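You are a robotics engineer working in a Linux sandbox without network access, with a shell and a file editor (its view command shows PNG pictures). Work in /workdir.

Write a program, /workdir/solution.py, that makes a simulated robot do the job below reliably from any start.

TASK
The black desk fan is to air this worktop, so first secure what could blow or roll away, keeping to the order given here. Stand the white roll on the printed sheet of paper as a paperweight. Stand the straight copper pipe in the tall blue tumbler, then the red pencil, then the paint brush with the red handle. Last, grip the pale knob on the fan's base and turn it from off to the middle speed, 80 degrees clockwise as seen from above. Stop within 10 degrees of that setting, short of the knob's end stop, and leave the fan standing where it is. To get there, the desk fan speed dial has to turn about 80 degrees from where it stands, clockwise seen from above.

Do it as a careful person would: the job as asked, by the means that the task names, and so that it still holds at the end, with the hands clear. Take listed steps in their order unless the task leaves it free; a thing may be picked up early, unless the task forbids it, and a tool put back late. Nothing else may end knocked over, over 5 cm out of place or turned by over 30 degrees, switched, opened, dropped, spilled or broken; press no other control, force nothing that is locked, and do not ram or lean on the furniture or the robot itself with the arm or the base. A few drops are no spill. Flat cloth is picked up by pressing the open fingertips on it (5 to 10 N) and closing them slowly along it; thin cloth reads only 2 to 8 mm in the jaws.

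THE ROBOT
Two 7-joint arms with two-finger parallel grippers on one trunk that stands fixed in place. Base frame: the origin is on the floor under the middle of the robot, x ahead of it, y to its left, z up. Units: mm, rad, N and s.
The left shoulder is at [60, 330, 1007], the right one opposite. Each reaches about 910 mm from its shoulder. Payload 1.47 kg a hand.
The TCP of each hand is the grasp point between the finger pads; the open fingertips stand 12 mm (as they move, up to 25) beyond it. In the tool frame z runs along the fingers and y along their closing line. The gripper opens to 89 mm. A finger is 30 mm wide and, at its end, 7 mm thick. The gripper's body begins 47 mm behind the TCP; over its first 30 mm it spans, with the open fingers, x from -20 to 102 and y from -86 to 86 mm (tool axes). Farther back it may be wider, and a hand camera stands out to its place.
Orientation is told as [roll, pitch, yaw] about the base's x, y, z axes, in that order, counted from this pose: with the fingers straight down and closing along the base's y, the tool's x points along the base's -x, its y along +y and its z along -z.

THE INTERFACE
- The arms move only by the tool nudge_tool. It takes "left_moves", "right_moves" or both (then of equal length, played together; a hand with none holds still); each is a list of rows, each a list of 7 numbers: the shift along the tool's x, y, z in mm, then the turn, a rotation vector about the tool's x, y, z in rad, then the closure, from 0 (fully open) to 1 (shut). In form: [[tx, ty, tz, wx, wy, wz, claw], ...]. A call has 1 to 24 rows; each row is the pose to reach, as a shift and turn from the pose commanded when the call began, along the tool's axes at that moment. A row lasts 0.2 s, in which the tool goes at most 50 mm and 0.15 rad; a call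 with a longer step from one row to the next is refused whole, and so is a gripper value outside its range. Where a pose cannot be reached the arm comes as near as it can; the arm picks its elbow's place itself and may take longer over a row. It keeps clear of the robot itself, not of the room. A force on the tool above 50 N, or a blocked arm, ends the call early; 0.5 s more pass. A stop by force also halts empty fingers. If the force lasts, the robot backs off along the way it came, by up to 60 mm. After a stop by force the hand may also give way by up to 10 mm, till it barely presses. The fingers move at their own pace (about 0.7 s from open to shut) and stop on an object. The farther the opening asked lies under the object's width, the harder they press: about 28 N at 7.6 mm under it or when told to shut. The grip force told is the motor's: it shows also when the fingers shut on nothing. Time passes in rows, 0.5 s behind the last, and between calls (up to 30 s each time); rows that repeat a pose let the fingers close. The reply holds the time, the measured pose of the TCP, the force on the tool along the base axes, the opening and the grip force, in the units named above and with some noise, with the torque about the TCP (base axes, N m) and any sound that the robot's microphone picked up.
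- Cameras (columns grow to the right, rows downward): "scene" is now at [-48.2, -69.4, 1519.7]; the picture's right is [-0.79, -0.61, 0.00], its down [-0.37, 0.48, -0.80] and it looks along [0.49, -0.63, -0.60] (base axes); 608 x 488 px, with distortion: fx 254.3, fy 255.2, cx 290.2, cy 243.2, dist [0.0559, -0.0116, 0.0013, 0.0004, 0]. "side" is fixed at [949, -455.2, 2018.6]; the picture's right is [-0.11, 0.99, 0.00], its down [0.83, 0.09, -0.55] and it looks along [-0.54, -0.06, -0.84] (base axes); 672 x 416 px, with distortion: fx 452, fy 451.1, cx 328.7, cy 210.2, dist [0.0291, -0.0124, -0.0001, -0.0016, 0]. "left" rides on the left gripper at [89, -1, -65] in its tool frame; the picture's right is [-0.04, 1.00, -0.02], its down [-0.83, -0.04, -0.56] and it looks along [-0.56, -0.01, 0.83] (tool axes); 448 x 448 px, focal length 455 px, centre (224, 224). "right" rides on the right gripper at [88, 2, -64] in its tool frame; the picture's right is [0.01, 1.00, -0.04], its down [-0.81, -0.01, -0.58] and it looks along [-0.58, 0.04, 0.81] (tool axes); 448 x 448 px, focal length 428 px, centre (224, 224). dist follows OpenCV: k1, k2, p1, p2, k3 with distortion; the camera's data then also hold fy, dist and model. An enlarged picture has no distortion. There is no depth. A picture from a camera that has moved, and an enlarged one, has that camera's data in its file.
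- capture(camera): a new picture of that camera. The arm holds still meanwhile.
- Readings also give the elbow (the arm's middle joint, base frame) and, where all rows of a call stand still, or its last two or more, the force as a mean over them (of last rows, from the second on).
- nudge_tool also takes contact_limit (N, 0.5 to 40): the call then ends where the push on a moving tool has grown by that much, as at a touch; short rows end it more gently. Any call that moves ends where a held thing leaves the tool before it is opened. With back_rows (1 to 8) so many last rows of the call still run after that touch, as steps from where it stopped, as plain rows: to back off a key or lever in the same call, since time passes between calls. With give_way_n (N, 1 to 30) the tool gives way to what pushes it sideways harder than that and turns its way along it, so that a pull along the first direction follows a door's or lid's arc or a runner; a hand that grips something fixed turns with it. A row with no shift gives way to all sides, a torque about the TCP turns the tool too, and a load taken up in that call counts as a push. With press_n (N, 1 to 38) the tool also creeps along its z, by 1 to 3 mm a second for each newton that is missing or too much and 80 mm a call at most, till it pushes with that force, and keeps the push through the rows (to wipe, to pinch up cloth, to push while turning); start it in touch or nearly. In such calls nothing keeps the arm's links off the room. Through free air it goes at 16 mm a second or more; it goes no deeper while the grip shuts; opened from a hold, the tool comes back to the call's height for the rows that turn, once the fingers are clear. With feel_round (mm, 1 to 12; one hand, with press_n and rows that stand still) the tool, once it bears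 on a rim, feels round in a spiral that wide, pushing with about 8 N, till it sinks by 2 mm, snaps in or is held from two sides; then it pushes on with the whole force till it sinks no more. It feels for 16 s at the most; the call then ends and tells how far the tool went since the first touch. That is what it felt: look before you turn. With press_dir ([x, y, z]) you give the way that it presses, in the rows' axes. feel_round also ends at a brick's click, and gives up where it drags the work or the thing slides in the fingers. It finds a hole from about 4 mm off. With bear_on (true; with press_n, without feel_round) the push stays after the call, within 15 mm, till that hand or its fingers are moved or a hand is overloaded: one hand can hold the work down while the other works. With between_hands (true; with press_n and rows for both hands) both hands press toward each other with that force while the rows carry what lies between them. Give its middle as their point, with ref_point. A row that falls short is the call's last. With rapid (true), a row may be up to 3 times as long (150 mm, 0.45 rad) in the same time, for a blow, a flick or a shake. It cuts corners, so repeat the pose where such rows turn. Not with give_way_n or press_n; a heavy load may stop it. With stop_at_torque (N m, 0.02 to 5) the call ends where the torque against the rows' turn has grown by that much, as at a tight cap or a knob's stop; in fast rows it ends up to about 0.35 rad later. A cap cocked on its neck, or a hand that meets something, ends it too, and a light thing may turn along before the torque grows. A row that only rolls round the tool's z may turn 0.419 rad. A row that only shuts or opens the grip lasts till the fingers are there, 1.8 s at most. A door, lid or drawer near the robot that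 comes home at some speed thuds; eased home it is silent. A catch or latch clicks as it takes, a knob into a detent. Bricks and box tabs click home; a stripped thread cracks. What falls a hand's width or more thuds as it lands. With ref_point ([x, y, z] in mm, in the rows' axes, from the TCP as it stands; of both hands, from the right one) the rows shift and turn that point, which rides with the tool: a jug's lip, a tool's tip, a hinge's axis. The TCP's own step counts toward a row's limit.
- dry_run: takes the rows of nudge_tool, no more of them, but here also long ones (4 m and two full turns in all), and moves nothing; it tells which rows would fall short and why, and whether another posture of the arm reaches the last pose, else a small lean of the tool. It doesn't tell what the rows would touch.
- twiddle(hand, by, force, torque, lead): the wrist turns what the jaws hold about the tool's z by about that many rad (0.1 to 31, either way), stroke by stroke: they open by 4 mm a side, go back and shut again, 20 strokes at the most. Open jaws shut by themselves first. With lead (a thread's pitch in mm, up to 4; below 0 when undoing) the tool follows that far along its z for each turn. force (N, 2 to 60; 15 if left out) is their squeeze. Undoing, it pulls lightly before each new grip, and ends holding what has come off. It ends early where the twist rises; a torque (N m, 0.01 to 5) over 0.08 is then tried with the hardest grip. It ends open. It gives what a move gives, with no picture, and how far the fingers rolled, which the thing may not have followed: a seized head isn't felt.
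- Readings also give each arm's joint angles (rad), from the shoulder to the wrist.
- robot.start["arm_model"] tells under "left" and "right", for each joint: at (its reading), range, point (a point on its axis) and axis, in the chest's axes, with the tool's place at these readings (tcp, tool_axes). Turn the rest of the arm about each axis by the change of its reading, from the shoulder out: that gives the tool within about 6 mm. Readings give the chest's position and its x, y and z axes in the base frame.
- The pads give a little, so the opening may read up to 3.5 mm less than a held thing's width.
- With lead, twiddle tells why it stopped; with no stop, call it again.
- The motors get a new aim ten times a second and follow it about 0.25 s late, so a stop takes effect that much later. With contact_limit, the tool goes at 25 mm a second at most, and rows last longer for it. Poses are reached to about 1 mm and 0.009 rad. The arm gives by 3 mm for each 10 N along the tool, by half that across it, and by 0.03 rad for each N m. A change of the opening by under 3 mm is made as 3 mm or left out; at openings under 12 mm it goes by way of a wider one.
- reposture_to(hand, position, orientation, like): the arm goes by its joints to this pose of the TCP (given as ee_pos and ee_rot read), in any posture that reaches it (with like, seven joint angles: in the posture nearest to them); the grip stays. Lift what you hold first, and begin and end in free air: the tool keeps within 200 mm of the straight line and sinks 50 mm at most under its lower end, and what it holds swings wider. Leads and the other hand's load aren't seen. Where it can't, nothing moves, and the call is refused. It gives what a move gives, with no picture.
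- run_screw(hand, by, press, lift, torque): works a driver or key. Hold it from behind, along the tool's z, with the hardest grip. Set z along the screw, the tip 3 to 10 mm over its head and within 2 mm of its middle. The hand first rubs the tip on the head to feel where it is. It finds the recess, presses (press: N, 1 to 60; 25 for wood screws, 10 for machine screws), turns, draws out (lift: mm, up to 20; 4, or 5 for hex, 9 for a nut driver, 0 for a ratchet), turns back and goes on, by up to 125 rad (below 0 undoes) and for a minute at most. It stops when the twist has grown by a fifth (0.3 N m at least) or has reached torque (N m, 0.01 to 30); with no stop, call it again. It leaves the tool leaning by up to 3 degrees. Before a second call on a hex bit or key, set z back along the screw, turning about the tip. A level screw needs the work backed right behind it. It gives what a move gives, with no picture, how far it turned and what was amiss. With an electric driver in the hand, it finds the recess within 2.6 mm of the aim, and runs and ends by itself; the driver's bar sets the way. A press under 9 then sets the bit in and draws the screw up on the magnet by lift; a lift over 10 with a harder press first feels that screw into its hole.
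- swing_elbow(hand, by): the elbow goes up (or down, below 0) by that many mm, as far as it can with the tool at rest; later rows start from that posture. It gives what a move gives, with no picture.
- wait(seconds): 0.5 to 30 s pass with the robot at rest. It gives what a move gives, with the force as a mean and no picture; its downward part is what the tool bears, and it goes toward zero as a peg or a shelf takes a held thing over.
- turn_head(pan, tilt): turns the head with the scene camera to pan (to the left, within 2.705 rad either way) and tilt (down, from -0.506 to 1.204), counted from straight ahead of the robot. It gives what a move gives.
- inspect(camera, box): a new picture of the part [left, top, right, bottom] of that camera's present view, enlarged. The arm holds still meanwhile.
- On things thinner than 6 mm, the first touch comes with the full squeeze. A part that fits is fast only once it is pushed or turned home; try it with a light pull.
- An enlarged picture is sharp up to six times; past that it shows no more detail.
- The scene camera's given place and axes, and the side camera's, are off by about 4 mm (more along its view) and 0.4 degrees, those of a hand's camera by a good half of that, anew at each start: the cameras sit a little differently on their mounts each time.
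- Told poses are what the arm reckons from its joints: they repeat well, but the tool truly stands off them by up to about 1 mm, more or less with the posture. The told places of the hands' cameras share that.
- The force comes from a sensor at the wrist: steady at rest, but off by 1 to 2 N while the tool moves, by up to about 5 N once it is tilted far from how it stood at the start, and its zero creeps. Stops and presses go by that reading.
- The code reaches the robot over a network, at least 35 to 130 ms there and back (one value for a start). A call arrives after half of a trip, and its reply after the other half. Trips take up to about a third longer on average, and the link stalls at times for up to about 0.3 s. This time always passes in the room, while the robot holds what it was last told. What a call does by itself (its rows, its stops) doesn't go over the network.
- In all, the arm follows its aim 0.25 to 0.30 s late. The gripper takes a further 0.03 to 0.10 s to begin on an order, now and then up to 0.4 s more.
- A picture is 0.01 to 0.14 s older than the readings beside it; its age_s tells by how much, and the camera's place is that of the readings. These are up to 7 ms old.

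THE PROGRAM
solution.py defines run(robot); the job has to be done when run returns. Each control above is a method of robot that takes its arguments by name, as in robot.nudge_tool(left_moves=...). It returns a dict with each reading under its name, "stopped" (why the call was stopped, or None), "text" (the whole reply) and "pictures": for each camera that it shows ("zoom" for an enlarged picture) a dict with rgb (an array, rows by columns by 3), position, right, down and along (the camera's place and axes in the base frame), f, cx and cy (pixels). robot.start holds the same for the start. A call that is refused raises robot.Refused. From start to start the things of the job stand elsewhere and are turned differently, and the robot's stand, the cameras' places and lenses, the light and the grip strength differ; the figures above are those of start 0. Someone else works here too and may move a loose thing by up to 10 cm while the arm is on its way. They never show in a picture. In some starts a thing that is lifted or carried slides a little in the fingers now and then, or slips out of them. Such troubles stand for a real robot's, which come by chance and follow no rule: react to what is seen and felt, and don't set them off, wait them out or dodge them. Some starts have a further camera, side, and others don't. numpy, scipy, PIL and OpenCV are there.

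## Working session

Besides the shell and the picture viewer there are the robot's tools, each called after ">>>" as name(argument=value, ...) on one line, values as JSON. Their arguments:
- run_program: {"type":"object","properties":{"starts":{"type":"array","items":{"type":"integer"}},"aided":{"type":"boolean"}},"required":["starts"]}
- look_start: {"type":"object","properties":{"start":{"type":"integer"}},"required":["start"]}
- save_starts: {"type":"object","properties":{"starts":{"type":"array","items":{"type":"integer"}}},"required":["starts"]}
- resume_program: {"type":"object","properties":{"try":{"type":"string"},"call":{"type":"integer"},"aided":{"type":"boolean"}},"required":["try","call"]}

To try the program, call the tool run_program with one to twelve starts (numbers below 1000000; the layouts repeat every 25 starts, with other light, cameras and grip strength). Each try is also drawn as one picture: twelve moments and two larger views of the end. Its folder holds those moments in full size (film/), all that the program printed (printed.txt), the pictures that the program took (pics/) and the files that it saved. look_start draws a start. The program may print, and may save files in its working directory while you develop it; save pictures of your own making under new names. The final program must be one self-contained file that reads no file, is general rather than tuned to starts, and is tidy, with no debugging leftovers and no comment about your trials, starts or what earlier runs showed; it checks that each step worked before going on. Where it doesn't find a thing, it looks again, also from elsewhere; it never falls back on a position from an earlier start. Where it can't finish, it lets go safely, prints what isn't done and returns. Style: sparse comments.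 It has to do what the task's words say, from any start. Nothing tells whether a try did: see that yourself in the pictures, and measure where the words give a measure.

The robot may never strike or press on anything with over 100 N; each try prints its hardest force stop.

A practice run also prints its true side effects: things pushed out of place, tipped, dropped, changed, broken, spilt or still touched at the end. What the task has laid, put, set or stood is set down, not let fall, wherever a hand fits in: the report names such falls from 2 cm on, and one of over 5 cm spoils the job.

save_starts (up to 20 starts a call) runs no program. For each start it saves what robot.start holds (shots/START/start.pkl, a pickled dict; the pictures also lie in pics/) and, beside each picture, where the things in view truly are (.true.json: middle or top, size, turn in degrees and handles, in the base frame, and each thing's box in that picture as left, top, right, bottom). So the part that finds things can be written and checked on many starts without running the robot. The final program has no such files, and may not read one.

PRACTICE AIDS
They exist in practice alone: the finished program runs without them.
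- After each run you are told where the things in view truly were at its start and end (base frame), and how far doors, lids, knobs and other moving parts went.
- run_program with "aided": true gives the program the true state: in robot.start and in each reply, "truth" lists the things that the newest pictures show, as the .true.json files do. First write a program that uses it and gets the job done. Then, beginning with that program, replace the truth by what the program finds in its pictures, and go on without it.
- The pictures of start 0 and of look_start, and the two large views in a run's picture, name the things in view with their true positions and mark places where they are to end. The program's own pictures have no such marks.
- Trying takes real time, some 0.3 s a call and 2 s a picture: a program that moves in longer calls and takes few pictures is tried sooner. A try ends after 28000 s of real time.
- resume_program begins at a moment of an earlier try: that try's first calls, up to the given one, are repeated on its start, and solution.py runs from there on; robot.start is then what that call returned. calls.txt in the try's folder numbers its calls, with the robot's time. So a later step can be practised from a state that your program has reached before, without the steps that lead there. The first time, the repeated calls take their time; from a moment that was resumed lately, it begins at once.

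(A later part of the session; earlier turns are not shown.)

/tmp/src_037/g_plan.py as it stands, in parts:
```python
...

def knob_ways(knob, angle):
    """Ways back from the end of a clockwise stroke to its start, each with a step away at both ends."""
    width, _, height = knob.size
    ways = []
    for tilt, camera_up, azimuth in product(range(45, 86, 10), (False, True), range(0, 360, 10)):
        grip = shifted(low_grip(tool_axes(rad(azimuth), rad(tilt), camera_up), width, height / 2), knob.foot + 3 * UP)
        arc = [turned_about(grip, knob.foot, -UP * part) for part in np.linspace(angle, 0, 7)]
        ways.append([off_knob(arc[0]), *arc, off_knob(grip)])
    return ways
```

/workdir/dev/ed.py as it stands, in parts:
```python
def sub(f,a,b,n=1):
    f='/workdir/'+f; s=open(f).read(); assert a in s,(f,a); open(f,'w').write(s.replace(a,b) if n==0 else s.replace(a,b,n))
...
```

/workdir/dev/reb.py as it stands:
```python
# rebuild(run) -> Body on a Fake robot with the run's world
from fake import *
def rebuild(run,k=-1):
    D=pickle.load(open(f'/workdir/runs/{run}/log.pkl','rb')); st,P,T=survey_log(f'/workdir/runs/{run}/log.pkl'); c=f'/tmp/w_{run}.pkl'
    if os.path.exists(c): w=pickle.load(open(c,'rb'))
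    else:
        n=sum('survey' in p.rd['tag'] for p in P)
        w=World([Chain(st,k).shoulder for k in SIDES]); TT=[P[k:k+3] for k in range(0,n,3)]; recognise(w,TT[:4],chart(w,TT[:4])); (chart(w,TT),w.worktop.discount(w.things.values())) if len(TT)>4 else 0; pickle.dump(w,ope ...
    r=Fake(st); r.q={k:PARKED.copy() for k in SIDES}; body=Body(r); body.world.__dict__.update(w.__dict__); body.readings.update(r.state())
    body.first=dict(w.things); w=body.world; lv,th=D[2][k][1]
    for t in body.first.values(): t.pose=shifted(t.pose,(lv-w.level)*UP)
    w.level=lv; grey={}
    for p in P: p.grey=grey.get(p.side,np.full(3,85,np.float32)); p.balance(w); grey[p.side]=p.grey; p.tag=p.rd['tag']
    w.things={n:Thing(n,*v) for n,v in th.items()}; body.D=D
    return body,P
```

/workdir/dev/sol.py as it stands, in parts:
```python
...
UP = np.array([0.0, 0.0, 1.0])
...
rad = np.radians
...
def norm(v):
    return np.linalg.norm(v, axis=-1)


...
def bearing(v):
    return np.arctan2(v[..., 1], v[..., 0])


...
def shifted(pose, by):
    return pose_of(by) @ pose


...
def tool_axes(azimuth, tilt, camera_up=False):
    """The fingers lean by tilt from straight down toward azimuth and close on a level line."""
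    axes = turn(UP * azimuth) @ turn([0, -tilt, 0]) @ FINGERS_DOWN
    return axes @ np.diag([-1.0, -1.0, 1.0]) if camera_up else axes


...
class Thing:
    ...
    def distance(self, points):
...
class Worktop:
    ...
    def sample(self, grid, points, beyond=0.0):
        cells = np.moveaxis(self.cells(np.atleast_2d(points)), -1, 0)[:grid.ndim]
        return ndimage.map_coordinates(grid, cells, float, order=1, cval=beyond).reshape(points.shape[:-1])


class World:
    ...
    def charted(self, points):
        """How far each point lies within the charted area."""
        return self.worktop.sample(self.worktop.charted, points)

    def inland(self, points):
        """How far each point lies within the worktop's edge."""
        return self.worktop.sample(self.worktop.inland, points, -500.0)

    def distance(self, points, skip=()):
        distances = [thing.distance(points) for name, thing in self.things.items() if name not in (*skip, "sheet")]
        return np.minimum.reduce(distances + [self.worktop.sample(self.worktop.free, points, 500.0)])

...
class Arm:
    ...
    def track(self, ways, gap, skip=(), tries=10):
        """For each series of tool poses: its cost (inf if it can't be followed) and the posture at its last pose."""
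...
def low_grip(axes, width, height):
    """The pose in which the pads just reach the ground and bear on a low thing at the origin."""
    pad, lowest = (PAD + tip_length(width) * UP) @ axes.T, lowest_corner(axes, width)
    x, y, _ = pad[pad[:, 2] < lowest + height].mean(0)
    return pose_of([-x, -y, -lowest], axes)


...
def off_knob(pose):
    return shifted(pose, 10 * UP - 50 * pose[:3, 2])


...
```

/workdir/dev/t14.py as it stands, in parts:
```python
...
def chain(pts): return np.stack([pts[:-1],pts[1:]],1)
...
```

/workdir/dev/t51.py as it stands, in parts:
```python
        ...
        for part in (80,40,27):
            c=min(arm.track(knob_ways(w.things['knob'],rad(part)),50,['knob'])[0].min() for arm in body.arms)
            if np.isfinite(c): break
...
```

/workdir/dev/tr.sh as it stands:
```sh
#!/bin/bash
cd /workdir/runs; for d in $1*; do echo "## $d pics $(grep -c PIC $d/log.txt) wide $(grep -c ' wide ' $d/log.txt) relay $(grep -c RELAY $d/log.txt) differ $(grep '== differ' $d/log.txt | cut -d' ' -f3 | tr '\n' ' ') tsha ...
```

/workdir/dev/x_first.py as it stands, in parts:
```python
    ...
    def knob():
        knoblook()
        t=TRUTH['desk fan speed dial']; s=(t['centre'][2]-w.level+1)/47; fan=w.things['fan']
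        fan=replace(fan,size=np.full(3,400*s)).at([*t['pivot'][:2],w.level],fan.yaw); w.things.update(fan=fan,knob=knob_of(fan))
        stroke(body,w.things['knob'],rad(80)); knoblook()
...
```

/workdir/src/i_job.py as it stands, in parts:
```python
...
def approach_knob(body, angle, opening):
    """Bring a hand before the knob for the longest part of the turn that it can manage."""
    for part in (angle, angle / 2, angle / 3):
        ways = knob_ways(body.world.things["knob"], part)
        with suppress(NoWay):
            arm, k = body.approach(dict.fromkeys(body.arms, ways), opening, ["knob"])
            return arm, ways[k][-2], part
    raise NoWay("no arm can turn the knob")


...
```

```bash
cd /workdir/dev; grep -n "== stroke\|find \['knob\|CAUT\|TROUB" ../runs/037_start422/log.txt; cat > t53.py <<'E'
from reb import *
np.set_printoptions(precision=0,suppress=True,linewidth=250)
body,P=rebuild(sys.argv[1]); w=body.world; knob=w.things['knob']; width,_,height=knob.size
print(knob.foot,np.degrees(w.things['fan'].yaw),w.things['fan'].size)
arm=min(body.arms,key=lambda a:norm(a.chain.shoulder-knob.foot)); b0=np.degrees(bearing(knob.foot-arm.chain.shoulder)); az=np.round(b0)+np.arange(-60,61,4)
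print('az',az[0],az[-1])
for gap in (width+20,width+12):
  for cu in (False,True):
    for tilt in range(40,91,5):
        G=[shifted(low_grip(tool_axes(rad(a),rad(tilt),cu),width,height/2),knob.foot+3*UP) for a in az]
        c=arm.track([[g] for g in G],gap,['knob'])[0]; c2=arm.track([[g,off_knob(g)] for g in G],gap,['knob'])[0]; c3=arm.track([[g] for g in G],gap,['knob','fan'])[0]
        print(int(cu),tilt,''.join('#' if np.isfinite(y) else 'o' if np.isfinite(x) else '-' if np.isfinite(z) else '.' for x,y,z in zip(c,c2,c3)))
E
python3 t53.py 037_start422
```

```text
107:   CAUTION 0.8 3
291:== find ['knob'] [   12.  -1137.    940.5] yaw 174 [31.4 31.4 25.4]  cpu1
296:== find ['knob'] [   12.3 -1136.5   940.5] yaw 173 [31.4 31.4 25.4]  cpu1
308:== stroke [] 80.0 cpu1
313:== find ['knob'] [   12.2 -1138.2   940.5] yaw 149 [31.4 31.4 25.4]  cpu1
318:== find ['knob'] [   12.6 -1137.1   940.7] yaw 148 [31.6 31.6 25.6]  cpu1
327:== stroke [] 54.5 cpu1
332:== find ['knob'] [   11.6 -1137.9   940.6] yaw 111 [31.5 31.5 25.5]  cpu1
337:== find ['knob'] [   12.3 -1137.2   940.5] yaw 115 [31.4 31.4 25.4]  cpu1
352:== find ['knob'] [    9.4 -1137.3   940.5] yaw 116 [31.4 31.4 25.4]  cpu2
375:== stroke [] 21.5 cpu1
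384:== find ['knob'] [   10.9 -1139.1   940.5] yaw 92 [31.4 31.4 25.4]  cpu1
389:== find ['knob'] [   11.3 -1138.1   940.2] yaw 91 [31.1 31.1 25.2]  cpu1
[   11. -1139.   940.] 173.99673900404227 [384. 384. 384.]
az -153.0 -33.0
0 40 .....................---.--....
0 45 ...................---------...
0 50 ................---------####..
0 55 .............---------#######..
0 60 ...............................
0 65 ...............................
0 70 ...............................
0 75 ...............................
0 80 ...............................
0 85 ...............................
0 90 ...............................
1 40 .....................------....
1 45 ...................---------...
1 50 ................-------------..
1 55 .............----------------..
1 60 .............-----------------.
1 65 ..............----------------.
1 70 ..............-------------###.
1 75 ..............----.-----#######
1 80 .................-.---########.
1 85 ...............................
1 90 ...............................
0 40 .....................------....
0 45 ...................---------...
0 50 ................---------####..
0 55 .............--.------#######..
0 60 ...............................
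0 65 ...............................
0 70 ...............................
0 75 ...............................
0 80 ...............................
0 85 ...............................
0 90 ...............................
1 40 .....................------....
1 45 ...................---------...
1 50 ................-------------..
1 55 .............----------------..
1 60 .............-----------------.
1 65 ..............----------------.
1 70 ..............-------------o##.
1 75 ..............----------o######
1 80 ...............-.-----#####o##.
1 85 ...............................
1 90 ...............................
```

```bash
cd /workdir/dev && python3 - <<'E'
from ed import *
sub('src/i_job.py','''    for part in (angle, angle / 2, angle / 3):
        ways = knob_ways(body.world.things["knob"], part)
''','''    parts = np.sign(angle) * np.unique(np.minimum(abs(angle), rad([16, 21, 28, 42, 100])))[::-1]
    for part, first_azimuth in product(parts, (0, 5)):
        ways = knob_ways(body.world.things["knob"], part, first_azimuth)
''')
sub('src/g_plan.py','def knob_ways(knob, angle):','def knob_ways(knob, angle, first_azimuth):')
sub('src/g_plan.py','(False, True), range(0, 360, 10)):\n        grip = shifted(low','(False, True), range(first_azimuth, 360, 10)):\n        grip = shifted(low')
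sub('dev/t51.py',"rad(part))","rad(part),0)")
E
./build.sh dev/x_log.py; cat ../src/*.py | awk 'length>120'
```

```text
(no output)
```

>>> run_program(starts=[438,463,447,434,435,436,437,439,440,441,442,443])

```text
start 438: the program ran to its end; ended at 679 s after 445 calls; force stops 0; side effects: none; picture: runs/038_start438/film.png
truly, at the start (base frame, mm): masking film roll middle [753.0, -810.0, 906.0], turned 93.0 degrees; delivery note middle [387.0, -833.0, 858.0], its own corners [[491.0, -769.0, 858.0], [362.0, -714.0, 858.0], [284.0, -897.0, 858.0], [413.0, -951.0, 858.0]], 100% lying open; copper pipe offcut middle [703.0, -666.0, 865.0], turned 88.0 degrees; tall tumbler middle [427.0, -666.0, 943.0], turned 36.0 degrees; carpenters pencil middle [616.0, -629.0, 861.0], turned -55.0 degrees; paint brush middle [638.0, -901.0, 866.0], turned -99.0 degrees; desk fan speed dial middle [76.0, -578.0, 903.0], turned to 0.0 degrees (shut 0.0, open 120.0); desk fan vanes middle [86.0, -603.0, 1108.0], turned to 0.0 degrees (shut 0.0, open 180.0); desk fan middle [101.0, -640.0, 1046.0], turned -159.0 degrees
truly, at the end (base frame, mm): masking film roll middle [388.0, -832.0, 906.0], turned 3.0 degrees; delivery note middle [387.0, -833.0, 858.0], its own corners [[491.0, -769.0, 858.0], [362.0, -714.0, 858.0], [284.0, -896.0, 858.0], [413.0, -952.0, 858.0]], 100% lying open; copper pipe offcut middle [432.0, -650.0, 919.0], turned 74.0 degrees; tall tumbler middle [427.0, -666.0, 943.0], turned 36.0 degrees; carpenters pencil middle [412.0, -666.0, 917.0], turned -92.0 degrees; paint brush middle [427.0, -664.0, 964.0], turned 103.0 degrees; desk fan speed dial middle [76.0, -579.0, 903.0], turned to 82.0 degrees (shut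 0.0, open 120.0)
truly, parts that move: desk fan speed dial turns from 0 (shut) to 120 (open) degrees: 0 at the start, 0 to 82 on the way, 82 at the end; desk fan vanes turns from 0 (shut) to 180 (open) degrees: 0 at the start, 0 to 170356 on the way, 170356 at the end; shallow glass cupboard door turns from 0 (shut) to 100 (open) degrees: 18.1 at the start, 18.1 to 18.1 on the way, 18.1 at the end; outer curved door turns from 0 (shut) to 80 (open) degrees: 0 at the start, 0 to 0 on the way, 0 at the end; shallow china cupboard door turns from 0 (shut) to 100 (open) degrees: 0 at the start, 0 to 0 on the way, 0 at the end

start 463: the program ran to its end; ended at 782 s after 534 calls; force stops 0; side effects: none; picture: runs/038_start463/film.png
truly, at the start (base frame, mm): masking film roll middle [753.0, -810.0, 906.0], turned 93.0 degrees; delivery note middle [387.0, -833.0, 858.0], its own corners [[491.0, -769.0, 858.0], [362.0, -714.0, 858.0], [284.0, -897.0, 858.0], [413.0, -951.0, 858.0]], 100% lying open; copper pipe offcut middle [703.0, -666.0, 865.0], turned 88.0 degrees; tall tumbler middle [427.0, -666.0, 943.0], turned 36.0 degrees; carpenters pencil middle [616.0, -629.0, 861.0], turned -55.0 degrees; paint brush middle [638.0, -901.0, 866.0], turned -99.0 degrees; desk fan speed dial middle [76.0, -578.0, 903.0], turned to 0.0 degrees (shut 0.0, open 120.0); desk fan vanes middle [86.0, -603.0, 1108.0], turned to 0.0 degrees (shut 0.0, open 180.0); desk fan middle [101.0, -640.0, 1046.0], turned -159.0 degrees
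truly, at the end (base frame, mm): masking film roll middle [390.0, -832.0, 906.0], turned 2.0 degrees; delivery note middle [387.0, -833.0, 858.0], its own corners [[491.0, -769.0, 858.0], [362.0, -714.0, 858.0], [284.0, -897.0, 858.0], [412.0, -952.0, 858.0]], 100% lying open; copper pipe offcut middle [423.0, -656.0, 918.0], turned 70.0 degrees; tall tumbler middle [427.0, -665.0, 943.0], turned 36.0 degrees; carpenters pencil middle [421.0, -675.0, 916.0], turned -35.0 degrees; paint brush middle [427.0, -672.0, 965.0], turned -173.0 degrees; desk fan speed dial middle [76.0, -578.0, 903.0], turned to 79.1 degrees (shut 0.0, open 120.0)
truly, parts that move: desk fan speed dial turns from 0 (shut) to 120 (open) degrees: 0 at the start, 0 to 79.1 on the way, 79.1 at the end; desk fan vanes turns from 0 (shut) to 180 (open) degrees: 0 at the start, 0 to 573349 on the way, 573349 at the end; shallow glass cupboard door turns from 0 (shut) to 100 (open) degrees: 18.1 at the start, 18.1 to 18.1 on the way, 18.1 at the end; outer curved door turns from 0 (shut) to 80 (open) degrees: 0 at the start, 0 to 0 on the way, 0 at the end; shallow china cupboard door turns from 0 (shut) to 100 (open) degrees: 0 at the start, 0 to 0 on the way, 0 at the end

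start 447: the program ran to its end; ended at 469 s after 307 calls; force stops 0; side effects: none; picture: runs/038_start447/film.png
truly, at the start (base frame, mm): masking film roll middle [700.0, -878.0, 952.0], turned -11.0 degrees; delivery note middle [421.0, -1048.0, 905.0], its own corners [[436.0, -920.0, 905.0], [306.0, -992.0, 905.0], [407.0, -1176.0, 905.0], [537.0, -1104.0, 905.0]], 100% lying open; copper pipe offcut middle [303.0, -845.0, 912.0], turned 38.0 degrees; tall tumbler middle [161.0, -881.0, 995.0], turned 134.0 degrees; carpenters pencil middle [420.0, -577.0, 908.0], turned 106.0 degrees; paint brush middle [545.0, -861.0, 913.0], turned 135.0 degrees; desk fan speed dial middle [10.0, -1135.0, 952.0], turned to 0.0 degrees (shut 0.0, open 120.0)
truly, at the end (base frame, mm): masking film roll middle [421.0, -1046.0, 953.0], turned -69.0 degrees; delivery note middle [422.0, -1049.0, 905.0], its own corners [[437.0, -921.0, 905.0], [307.0, -991.0, 905.0], [406.0, -1176.0, 905.0], [536.0, -1106.0, 905.0]], 100% lying open; copper pipe offcut middle [154.0, -881.0, 968.0], turned 133.0 degrees; tall tumbler middle [161.0, -881.0, 995.0], turned 134.0 degrees; carpenters pencil middle [143.0, -893.0, 972.0], turned 144.0 degrees; paint brush middle [165.0, -878.0, 1019.0], turned -144.0 degrees; desk fan speed dial middle [10.0, -1135.0, 952.0], turned to 85.4 degrees (shut 0.0, open 120.0)
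truly, parts that move: desk fan speed dial turns from 0 (shut) to 120 (open) degrees: 0 at the start, 0 to 85.4 on the way, 85.4 at the end; desk fan vanes turns from 0 (shut) to 180 (open) degrees: 0 at the start, 0 to 70869.1 on the way, 70869.1 at the end; shallow glass cupboard door turns from 0 (shut) to 100 (open) degrees: 18.2 at the start, 18.2 to 18.2 on the way, 18.2 at the end

start 434: the program ran to its end; ended at 610 s after 422 calls; force stops 0; side effects: none; picture: runs/038_start434/film.png
truly, at the start (base frame, mm): masking film roll middle [677.0, 874.0, 889.0], turned -172.0 degrees; delivery note middle [743.0, 532.0, 845.0], its own corners [[667.0, 624.0, 845.0], [631.0, 492.0, 845.0], [819.0, 440.0, 845.0], [855.0, 573.0, 845.0]], 100% lying open; copper pipe offcut middle [531.0, 691.0, 851.0], turned -166.0 degrees; tall tumbler middle [432.0, 645.0, 928.0], turned -8.0 degrees; carpenters pencil middle [490.0, 776.0, 848.0], turned 166.0 degrees; paint brush middle [699.0, 751.0, 852.0], turned 149.0 degrees; desk fan speed dial middle [527.0, 199.0, 889.0], turned to 0.0 degrees (shut 0.0, open 120.0); desk fan vanes middle [548.0, 215.0, 1091.0], turned to 0.0 degrees (shut 0.0, open 180.0); desk fan middle [579.0, 238.0, 1030.0], turned -52.0 degrees
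truly, at the end (base frame, mm): masking film roll middle [741.0, 533.0, 889.0], turned 98.0 degrees; delivery note middle [743.0, 532.0, 845.0], its own corners [[667.0, 624.0, 845.0], [631.0, 492.0, 845.0], [818.0, 440.0, 845.0], [855.0, 572.0, 845.0]], 100% lying open; copper pipe offcut middle [424.0, 661.0, 905.0], turned -122.0 degrees; tall tumbler middle [432.0, 645.0, 928.0], turned -8.0 degrees; carpenters pencil middle [424.0, 642.0, 902.0], turned 124.0 degrees; paint brush middle [433.0, 642.0, 950.0], turned 171.0 degrees; desk fan speed dial middle [527.0, 199.0, 889.0], turned to 79.3 degrees (shut 0.0, open 120.0)
truly, parts that move: desk fan speed dial turns from 0 (shut) to 120 (open) degrees: 0 at the start, 0 to 79.5 on the way, 79.3 at the end; desk fan vanes turns from 0 (shut) to 180 (open) degrees: 0 at the start, 0 to 49072.4 on the way, 49072.4 at the end; shallow glass cupboard door turns from 0 (shut) to 100 (open) degrees: 0 at the start, 0 to 0 on the way, 0 at the end; outer curved door turns from 0 (shut) to 80 (open) degrees: 15.6 at the start, 15.6 to 15.6 on the way, 15.6 at the end; shallow china cupboard door turns from 0 (shut) to 100 (open) degrees: 0 at the start, 0 to 0 on the way, 0 at the end

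start 435: the program ran to its end; ended at 600 s after 410 calls; force stops 0; side effects: none; picture: runs/038_start435/film.png
truly, at the start (base frame, mm): masking film roll middle [507.0, 798.0, 992.0], turned -46.0 degrees; delivery note middle [713.0, 507.0, 944.0], its own corners [[582.0, 541.0, 943.0], [637.0, 395.0, 943.0], [844.0, 473.0, 944.0], [789.0, 619.0, 943.0]], 100% lying open; copper pipe offcut middle [285.0, 579.0, 951.0], turned 61.0 degrees; tall tumbler middle [440.0, 396.0, 1038.0], turned 162.0 degrees; carpenters pencil middle [284.0, 446.0, 947.0], turned 141.0 degrees; paint brush middle [546.0, 669.0, 952.0], turned -139.0 degrees; desk fan speed dial middle [701.0, 107.0, 993.0], turned to 0.0 degrees (shut 0.0, open 120.0)
truly, at the end (base frame, mm): masking film roll middle [711.0, 507.0, 992.0], turned 164.0 degrees; delivery note middle [712.0, 507.0, 944.0], its own corners [[581.0, 541.0, 943.0], [635.0, 395.0, 943.0], [843.0, 472.0, 944.0], [789.0, 618.0, 944.0]], 100% lying open; copper pipe offcut middle [458.0, 396.0, 1011.0], turned -135.0 degrees; tall tumbler middle [441.0, 396.0, 1038.0], turned 162.0 degrees; carpenters pencil middle [452.0, 380.0, 1014.0], turned -11.0 degrees; paint brush middle [444.0, 396.0, 1063.0], turned -22.0 degrees; desk fan speed dial middle [703.0, 105.0, 993.0], turned to 80.7 degrees (shut 0.0, open 120.0)
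truly, parts that move: desk fan speed dial turns from 0 (shut) to 120 (open) degrees: 0 at the start, 0 to 80.7 on the way, 80.7 at the end; desk fan vanes turns from 0 (shut) to 180 (open) degrees: 0 at the start, 0 to 42517.2 on the way, 42517.2 at the end; shallow glass cupboard door turns from 0 (shut) to 100 (open) degrees: 0 at the start, 0 to 0 on the way, 0 at the end

start 436: the program ran to its end; ended at 576 s after 388 calls; force stops 0; side effects: none; picture: runs/038_start436/film.png
truly, at the start (base frame, mm): masking film roll middle [814.0, 394.0, 969.0], turned 17.0 degrees; delivery note middle [807.0, 38.0, 922.0], its own corners [[725.0, 141.0, 921.0], [683.0, -5.0, 921.0], [890.0, -64.0, 922.0], [932.0, 82.0, 921.0]], 100% lying open; copper pipe offcut middle [512.0, 296.0, 929.0], turned 49.0 degrees; tall tumbler middle [489.0, 6.0, 1014.0], turned 34.0 degrees; carpenters pencil middle [484.0, 100.0, 925.0], turned 4.0 degrees; paint brush middle [813.0, 277.0, 930.0], turned -168.0 degrees; desk fan speed dial middle [574.0, -238.0, 970.0], turned to 0.0 degrees (shut 0.0, open 120.0); desk fan vanes middle [600.0, -253.0, 1193.0], turned to 0.0 degrees (shut 0.0, open 180.0)
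truly, at the end (base frame, mm): masking film roll middle [807.0, 39.0, 970.0], turned -72.0 degrees; delivery note middle [807.0, 39.0, 921.0], its own corners [[725.0, 141.0, 921.0], [683.0, -5.0, 921.0], [890.0, -64.0, 922.0], [932.0, 82.0, 921.0]], 100% lying open; copper pipe offcut middle [504.0, 16.0, 987.0], turned -101.0 degrees; tall tumbler middle [489.0, 6.0, 1014.0], turned 34.0 degrees; carpenters pencil middle [485.0, 12.0, 986.0], turned -92.0 degrees; paint brush middle [491.0, 6.0, 1036.0], turned 89.0 degrees; desk fan speed dial middle [574.0, -239.0, 970.0], turned to 81.0 degrees (shut 0.0, open 120.0)
truly, parts that move: desk fan speed dial turns from 0 (shut) to 120 (open) degrees: 0 at the start, 0 to 81 on the way, 81 at the end; desk fan vanes turns from 0 (shut) to 180 (open) degrees: 0 at the start, 0 to 114823 on the way, 114823 at the end; outer curved door turns from 0 (shut) to 80 (open) degrees: 0 at the start, 0 to 0 on the way, 0 at the end; shallow glass cupboard door turns from 0 (shut) to 100 (open) degrees: 0 at the start, 0 to 0 on the way, 0 at the end

start 437: the program ran to its end; ended at 616 s after 418 calls; force stops 0; side effects: none; picture: runs/038_start437/film.png
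truly, at the start (base frame, mm): masking film roll middle [673.0, 822.0, 900.0], turned -172.0 degrees; delivery note middle [742.0, 478.0, 855.0], its own corners [[665.0, 571.0, 855.0], [628.0, 436.0, 855.0], [819.0, 384.0, 855.0], [855.0, 519.0, 855.0]], 100% lying open; copper pipe offcut middle [522.0, 657.0, 861.0], turned 44.0 degrees; tall tumbler middle [536.0, 536.0, 939.0], turned -132.0 degrees; carpenters pencil middle [445.0, 558.0, 858.0], turned -84.0 degrees; paint brush middle [772.0, 711.0, 862.0], turned -6.0 degrees; desk fan speed dial middle [552.0, 138.0, 899.0], turned to 0.0 degrees (shut 0.0, open 120.0); desk fan vanes middle [569.0, 159.0, 1104.0], turned to 0.0 degrees (shut 0.0, open 180.0); desk fan middle [593.0, 190.0, 1042.0], turned -39.0 degrees
truly, at the end (base frame, mm): masking film roll middle [740.0, 478.0, 900.0], turned 157.0 degrees; delivery note middle [742.0, 478.0, 855.0], its own corners [[665.0, 571.0, 855.0], [628.0, 437.0, 855.0], [818.0, 384.0, 855.0], [855.0, 518.0, 855.0]], 100% lying open; copper pipe offcut middle [543.0, 528.0, 915.0], turned 19.0 degrees; tall tumbler middle [536.0, 536.0, 939.0], turned -132.0 degrees; carpenters pencil middle [546.0, 545.0, 913.0], turned 132.0 degrees; paint brush middle [529.0, 536.0, 962.0], turned -2.0 degrees; desk fan speed dial middle [553.0, 138.0, 899.0], turned to 80.8 degrees (shut 0.0, open 120.0)
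truly, parts that move: desk fan speed dial turns from 0 (shut) to 120 (open) degrees: 0 at the start, 0 to 80.8 on the way, 80.8 at the end; desk fan vanes turns from 0 (shut) to 180 (open) degrees: 0 at the start, 0 to 64195 on the way, 64195 at the end; shallow glass cupboard door turns from 0 (shut) to 100 (open) degrees: 19 at the start, 19 to 19 on the way, 19 at the end; outer curved door turns from 0 (shut) to 80 (open) degrees: 0 at the start, 0 to 0 on the way, 0 at the end; shallow china cupboard door turns from 0 (shut) to 100 (open) degrees: 0 at the start, 0 to 0 on the way, 0 at the end

start 439: the program ran to its end; ended at 570 s after 382 calls; force stops 0; side effects: none; picture: runs/038_start439/film.png
truly, at the start (base frame, mm): masking film roll middle [810.0, 182.0, 977.0], turned 90.0 degrees; delivery note middle [827.0, -141.0, 927.0], its own corners [[757.0, -27.0, 927.0], [697.0, -168.0, 927.0], [896.0, -254.0, 928.0], [957.0, -114.0, 927.0]], 100% lying open; copper pipe offcut middle [644.0, 107.0, 935.0], turned 66.0 degrees; tall tumbler middle [615.0, -250.0, 1020.0], turned -158.0 degrees; carpenters pencil middle [490.0, 124.0, 931.0], turned -66.0 degrees; paint brush middle [820.0, 87.0, 936.0], turned 177.0 degrees; desk fan speed dial middle [545.0, -444.0, 976.0], turned to 0.0 degrees (shut 0.0, open 120.0); desk fan vanes middle [575.0, -443.0, 1201.0], turned to 0.0 degrees (shut 0.0, open 180.0)
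truly, at the end (base frame, mm): masking film roll middle [827.0, -138.0, 977.0], turned 31.0 degrees; delivery note middle [827.0, -141.0, 927.0], its own corners [[758.0, -28.0, 927.0], [697.0, -168.0, 927.0], [896.0, -254.0, 928.0], [957.0, -114.0, 927.0]], 100% lying open; copper pipe offcut middle [602.0, -258.0, 993.0], turned -8.0 degrees; tall tumbler middle [615.0, -250.0, 1020.0], turned -158.0 degrees; carpenters pencil middle [604.0, -231.0, 996.0], turned 152.0 degrees; paint brush middle [613.0, -247.0, 1044.0], turned 152.0 degrees; desk fan speed dial middle [545.0, -444.0, 976.0], turned to 80.0 degrees (shut 0.0, open 120.0)
truly, parts that move: desk fan speed dial turns from 0 (shut) to 120 (open) degrees: 0 at the start, 0 to 80 on the way, 80 at the end; desk fan vanes turns from 0 (shut) to 180 (open) degrees: 0 at the start, 0 to 75343.3 on the way, 75343.3 at the end; shallow glass cupboard door turns from 0 (shut) to 100 (open) degrees: 0 at the start, 0 to 0 on the way, 0 at the end

start 440: the program ran to its end; ended at 618 s after 393 calls; force stops 0; side effects: none; picture: runs/038_start440/film.png
truly, at the start (base frame, mm): masking film roll middle [774.0, -594.0, 958.0], turned 151.0 degrees; delivery note middle [510.0, -827.0, 910.0], its own corners [[537.0, -701.0, 910.0], [401.0, -759.0, 910.0], [483.0, -952.0, 910.0], [619.0, -894.0, 910.0]], 100% lying open; copper pipe offcut middle [581.0, -333.0, 917.0], turned 11.0 degrees; tall tumbler middle [458.0, -541.0, 1000.0], turned -65.0 degrees; carpenters pencil middle [374.0, -595.0, 913.0], turned -54.0 degrees; paint brush middle [607.0, -645.0, 918.0], turned -29.0 degrees; desk fan speed dial middle [155.0, -823.0, 957.0], turned to 0.0 degrees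 (shut 0.0, open 120.0); desk fan vanes middle [152.0, -852.0, 1175.0], turned to 0.0 degrees (shut 0.0, open 180.0); desk fan middle [148.0, -893.0, 1109.0], turned 174.0 degrees
truly, at the end (base frame, mm): masking film roll middle [512.0, -824.0, 958.0], turned 2.0 degrees; delivery note middle [510.0, -827.0, 910.0], its own corners [[537.0, -701.0, 910.0], [401.0, -760.0, 910.0], [483.0, -952.0, 910.0], [619.0, -894.0, 910.0]], 100% lying open; copper pipe offcut middle [457.0, -527.0, 974.0], turned -31.0 degrees; tall tumbler middle [462.0, -540.0, 1000.0], turned -52.0 degrees; carpenters pencil middle [476.0, -532.0, 972.0], turned -56.0 degrees; paint brush middle [459.0, -541.0, 1022.0], turned 106.0 degrees; desk fan speed dial middle [155.0, -823.0, 957.0], turned to 80.3 degrees (shut 0.0, open 120.0)
truly, parts that move: desk fan speed dial turns from 0 (shut) to 120 (open) degrees: 0 at the start, 0 to 80.3 on the way, 80.3 at the end; desk fan vanes turns from 0 (shut) to 180 (open) degrees: 0 at the start, 0 to 42721.5 on the way, 42721.5 at the end; shallow glass cupboard door turns from 0 (shut) to 100 (open) degrees: 18.1 at the start, 18.1 to 18.1 on the way, 18.1 at the end

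start 441: the program ran to its end; ended at 610 s after 403 calls; force stops 0; side effects: none; picture: runs/038_start441/film.png
truly, at the start (base frame, mm): masking film roll middle [401.0, 848.0, 1003.0], turned -130.0 degrees; delivery note middle [631.0, 554.0, 954.0], its own corners [[498.0, 573.0, 954.0], [568.0, 434.0, 954.0], [765.0, 534.0, 955.0], [695.0, 673.0, 954.0]], 100% lying open; copper pipe offcut middle [364.0, 461.0, 962.0], turned -5.0 degrees; tall tumbler middle [528.0, 309.0, 1049.0], turned -66.0 degrees; carpenters pencil middle [285.0, 379.0, 958.0], turned 165.0 degrees; paint brush middle [463.0, 766.0, 963.0], turned 56.0 degrees; desk fan speed dial middle [642.0, 178.0, 1004.0], turned to 0.0 degrees (shut 0.0, open 120.0)
truly, at the end (base frame, mm): masking film roll middle [638.0, 558.0, 1004.0], turned 170.0 degrees; delivery note middle [632.0, 554.0, 954.0], its own corners [[498.0, 573.0, 954.0], [568.0, 435.0, 954.0], [765.0, 534.0, 955.0], [695.0, 673.0, 954.0]], 100% lying open; copper pipe offcut middle [518.0, 318.0, 1021.0], turned 20.0 degrees; tall tumbler middle [528.0, 309.0, 1049.0], turned -66.0 degrees; carpenters pencil middle [521.0, 290.0, 1021.0], turned -26.0 degrees; paint brush middle [526.0, 312.0, 1073.0], turned 164.0 degrees; desk fan speed dial middle [642.0, 178.0, 1004.0], turned to 81.5 degrees (shut 0.0, open 120.0)
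truly, parts that move: desk fan speed dial turns from 0 (shut) to 120 (open) degrees: 0 at the start, 0 to 81.5 on the way, 81.5 at the end; desk fan vanes turns from 0 (shut) to 180 (open) degrees: 0 at the start, 0 to 225100 on the way, 225100 at the end; shallow glass cupboard door turns from 0 (shut) to 100 (open) degrees: 0 at the start, 0 to 0 on the way, 0 at the end

start 442: the program ran to its end; ended at 555 s after 391 calls; force stops 0; side effects: none; picture: runs/038_start442/film.png
truly, at the start (base frame, mm): masking film roll middle [546.0, 822.0, 1010.0], turned -51.0 degrees; delivery note middle [739.0, 513.0, 958.0], its own corners [[608.0, 545.0, 958.0], [666.0, 400.0, 958.0], [871.0, 482.0, 959.0], [813.0, 627.0, 958.0]], 100% lying open; copper pipe offcut middle [402.0, 548.0, 966.0], turned 9.0 degrees; tall tumbler middle [444.0, 445.0, 1053.0], turned 126.0 degrees; carpenters pencil middle [561.0, 374.0, 962.0], turned -127.0 degrees; paint brush middle [569.0, 672.0, 967.0], turned -138.0 degrees; desk fan speed dial middle [740.0, 98.0, 1008.0], turned to 0.0 degrees (shut 0.0, open 120.0)
truly, at the end (base frame, mm): masking film roll middle [738.0, 513.0, 1010.0], turned -81.0 degrees; delivery note middle [739.0, 513.0, 958.0], its own corners [[608.0, 545.0, 958.0], [666.0, 400.0, 958.0], [871.0, 482.0, 959.0], [813.0, 627.0, 958.0]], 100% lying open; copper pipe offcut middle [449.0, 454.0, 1026.0], turned -41.0 degrees; tall tumbler middle [444.0, 445.0, 1053.0], turned 126.0 degrees; carpenters pencil middle [464.0, 446.0, 1027.0], turned 77.0 degrees; paint brush middle [433.0, 444.0, 1078.0], turned 6.0 degrees; desk fan speed dial middle [741.0, 97.0, 1008.0], turned to 80.8 degrees (shut 0.0, open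 120.0)
truly, parts that move: desk fan speed dial turns from 0 (shut) to 120 (open) degrees: 0 at the start, 0 to 80.8 on the way, 80.8 at the end; desk fan vanes turns from 0 (shut) to 180 (open) degrees: 0 at the start, 0 to 100682 on the way, 100682 at the end; shallow glass cupboard door turns from 0 (shut) to 100 (open) degrees: 0 at the start, 0 to 0 on the way, 0 at the end

start 443: the program ran to its end; ended at 456 s after 303 calls; force stops 0; side effects: none; picture: runs/038_start443/film.png
truly, at the start (base frame, mm): masking film roll middle [155.0, 915.0, 876.0], turned -159.0 degrees; delivery note middle [460.0, 955.0, 829.0], its own corners [[361.0, 889.0, 829.0], [489.0, 840.0, 829.0], [558.0, 1022.0, 829.0], [430.0, 1070.0, 829.0]], 100% lying open; copper pipe offcut middle [362.0, 666.0, 836.0], turned 167.0 degrees; tall tumbler middle [534.0, 656.0, 912.0], turned 73.0 degrees; carpenters pencil middle [262.0, 784.0, 832.0], turned -8.0 degrees; paint brush middle [256.0, 940.0, 837.0], turned -91.0 degrees; desk fan speed dial middle [736.0, 702.0, 873.0], turned to 0.0 degrees (shut 0.0, open 120.0)
truly, at the end (base frame, mm): masking film roll middle [461.0, 956.0, 876.0], turned 111.0 degrees; delivery note middle [460.0, 955.0, 829.0], its own corners [[361.0, 889.0, 829.0], [489.0, 840.0, 829.0], [558.0, 1022.0, 829.0], [430.0, 1070.0, 829.0]], 100% lying open; copper pipe offcut middle [539.0, 669.0, 888.0], turned 32.0 degrees; tall tumbler middle [534.0, 656.0, 912.0], turned 73.0 degrees; carpenters pencil middle [552.0, 658.0, 891.0], turned 72.0 degrees; paint brush middle [535.0, 656.0, 933.0], turned 62.0 degrees; desk fan speed dial middle [737.0, 702.0, 873.0], turned to 80.9 degrees (shut 0.0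, open 120.0)
truly, parts that move: desk fan speed dial turns from 0 (shut) to 120 (open) degrees: 0 at the start, 0 to 80.9 on the way, 80.9 at the end; desk fan vanes turns from 0 (shut) to 180 (open) degrees: 0 at the start, 0 to 119821 on the way, 119821 at the end; shallow glass cupboard door turns from 0 (shut) to 100 (open) degrees: 0 at the start, 0 to 0 on the way, 0 at the end; outer curved door turns from 0 (shut) to 80 (open) degrees: 0 at the start, 0 to 0 on the way, 0 at the end; shallow china cupboard door turns from 0 (shut) to 100 (open) degrees: 0 at the start, 0 to 0 on the way, 0 at the end
```

```bash
cd /workdir && cp -r src /tmp/src_038; dev/tr.sh 038; grep -h CAUTION runs/038*/log.txt | sort | uniq -c; for d in runs/038*; do echo $d $(grep -c 'PIC.*survey' $d/log.txt) $(grep -E "find \['knob|== stroke" $d/log.txt | sed -E 's/.*yaw (-?[0-9]+).*/\1/; s/== stroke \[\] ([-0-9.]+).*/S\1/'); done; cd dev; cat > t54.py <<'E'
from reb import *
from PIL import Image
ims=[]
for run in sys.argv[1:]:
    body,P=rebuild(run); w=body.world; w.things=dict(body.first); wt=w.worktop
    G=np.dstack([*np.meshgrid(np.arange(1200,-700,-8.),np.arange(1300,-1300,-8.),indexing='ij')]); G=np.dstack([G,np.full(G.shape[:2],w.level)])
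    im=np.zeros(G.shape,np.uint8); im[w.charted(G)>0]=70; im[w.inland(G)>0]+=np.uint8([40,40,0])
    h=wt.sample(wt.heights,G); im[h>20]=np.c_[np.full((h>20).sum(),255),np.clip(h[h>20]*.6,0,255),np.zeros((h>20).sum())]
    for t in w.things.values(): im[t.distance(G+[0,0,0.2])<5]=(0,200,255)
    for t in w.shoulders: im[norm((G-t)[...,:2])<30]=(255,255,255)
    ims.append(im)
while len(ims)%4: ims.append(ims[0]*0)
Image.fromarray(np.vstack([np.hstack(ims[k:k+4]) for k in range(0,len(ims),4)])).save('/tmp/a.png')
E
python3 t54.py $(cd ../runs; ls -d 038*)
```

```text
## 038_start434 pics 52 wide 0 relay 0 differ 1.02 0.74 0.72  tshare 0.93 0.99 1.0 
344:TROUBLE Trouble the brush met the tumbler's rim 
## 038_start435 pics 48 wide 0 relay 0 differ 1.12 0.61 0.91  tshare 1.0 1.0 1.0 
240:   NOWAY the arm took another posture than planned
301:   NOWAY the arm took another posture than planned
310:   NOWAY the arm took another posture than planned
## 038_start436 pics 51 wide 1 relay 0 differ 1.08 0.76 0.77  tshare 1.0 1.0 0.98 
## 038_start437 pics 48 wide 0 relay 1 differ 0.96 0.68 1.05  tshare 1.0 1.0 1.0 
## 038_start438 pics 51 wide 0 relay 1 differ 0.97 0.43 0.79  tshare 1.0 1.0 1.0 
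69:   NOWAY the arm took another posture than planned
## 038_start439 pics 50 wide 0 relay 0 differ 0.76 0.35 0.64  tshare 0.99 1.0 1.0 
## 038_start440 pics 55 wide 0 relay 0 differ 0.95 0.63 0.67  tshare 0.99 0.99 1.0 
262:TROUBLE Trouble the pencil slipped out of the fingers 
294:TROUBLE Trouble the jaws did not close on the pencil as they should 
## 038_start441 pics 50 wide 0 relay 0 differ 0.94 0.45 0.78  tshare 1.0 1.0 1.0 
## 038_start442 pics 49 wide 0 relay 0 differ 0.89 0.43 0.58  tshare 1.0 1.0 1.0 
## 038_start443 pics 46 wide 0 relay 0 differ 0.87 0.66 0.78  tshare 1.0 1.0 1.0 
204:TROUBLE Trouble the jaws did not close on the pencil as they should 
## 038_start447 pics 44 wide 0 relay 0 differ 0.84 0.39 0.8  tshare 1.0 1.0 0.95 
## 038_start463 pics 56 wide 0 relay 2 differ 0.94 0.57 0.64  tshare 1.0 1.0 1.0 
316:TROUBLE Trouble the jaws did not close on the brush as they should 
483:   NOWAY the arm took another posture than planned
      1    CAUTION 0.75 3
      2    CAUTION 0.75 5
      2    CAUTION 0.8 2
      2    CAUTION 0.8 3
      1    CAUTION 0.8 4
runs/038_start434 18 -141 -142 S80.0 137
runs/038_start435 18 -153 -152 S80.0 126
runs/038_start436 18 152 149 S80.0 107 S36.7 70
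runs/038_start437 15 -128 -129 S80.0 151
runs/038_start438 15 112 110 S80.0 84 S52.4 39 S9.1 31
runs/038_start439 18 -177 -179 S80.0 100
runs/038_start440 18 85 83 S80.0 2
runs/038_start441 15 -177 -177 S80.0 142 S38.5 101
runs/038_start442 18 -153 -153 S80.0 164 S37.5 127
runs/038_start443 12 -92 -91 S80.0 -134 S37.4 -171
runs/038_start447 12 174 175 S80.0 147 S52.3 113 118 S24.2 90
runs/038_start463 18 111 111 S80.0 70 S38.5 52 S19.3 30
```

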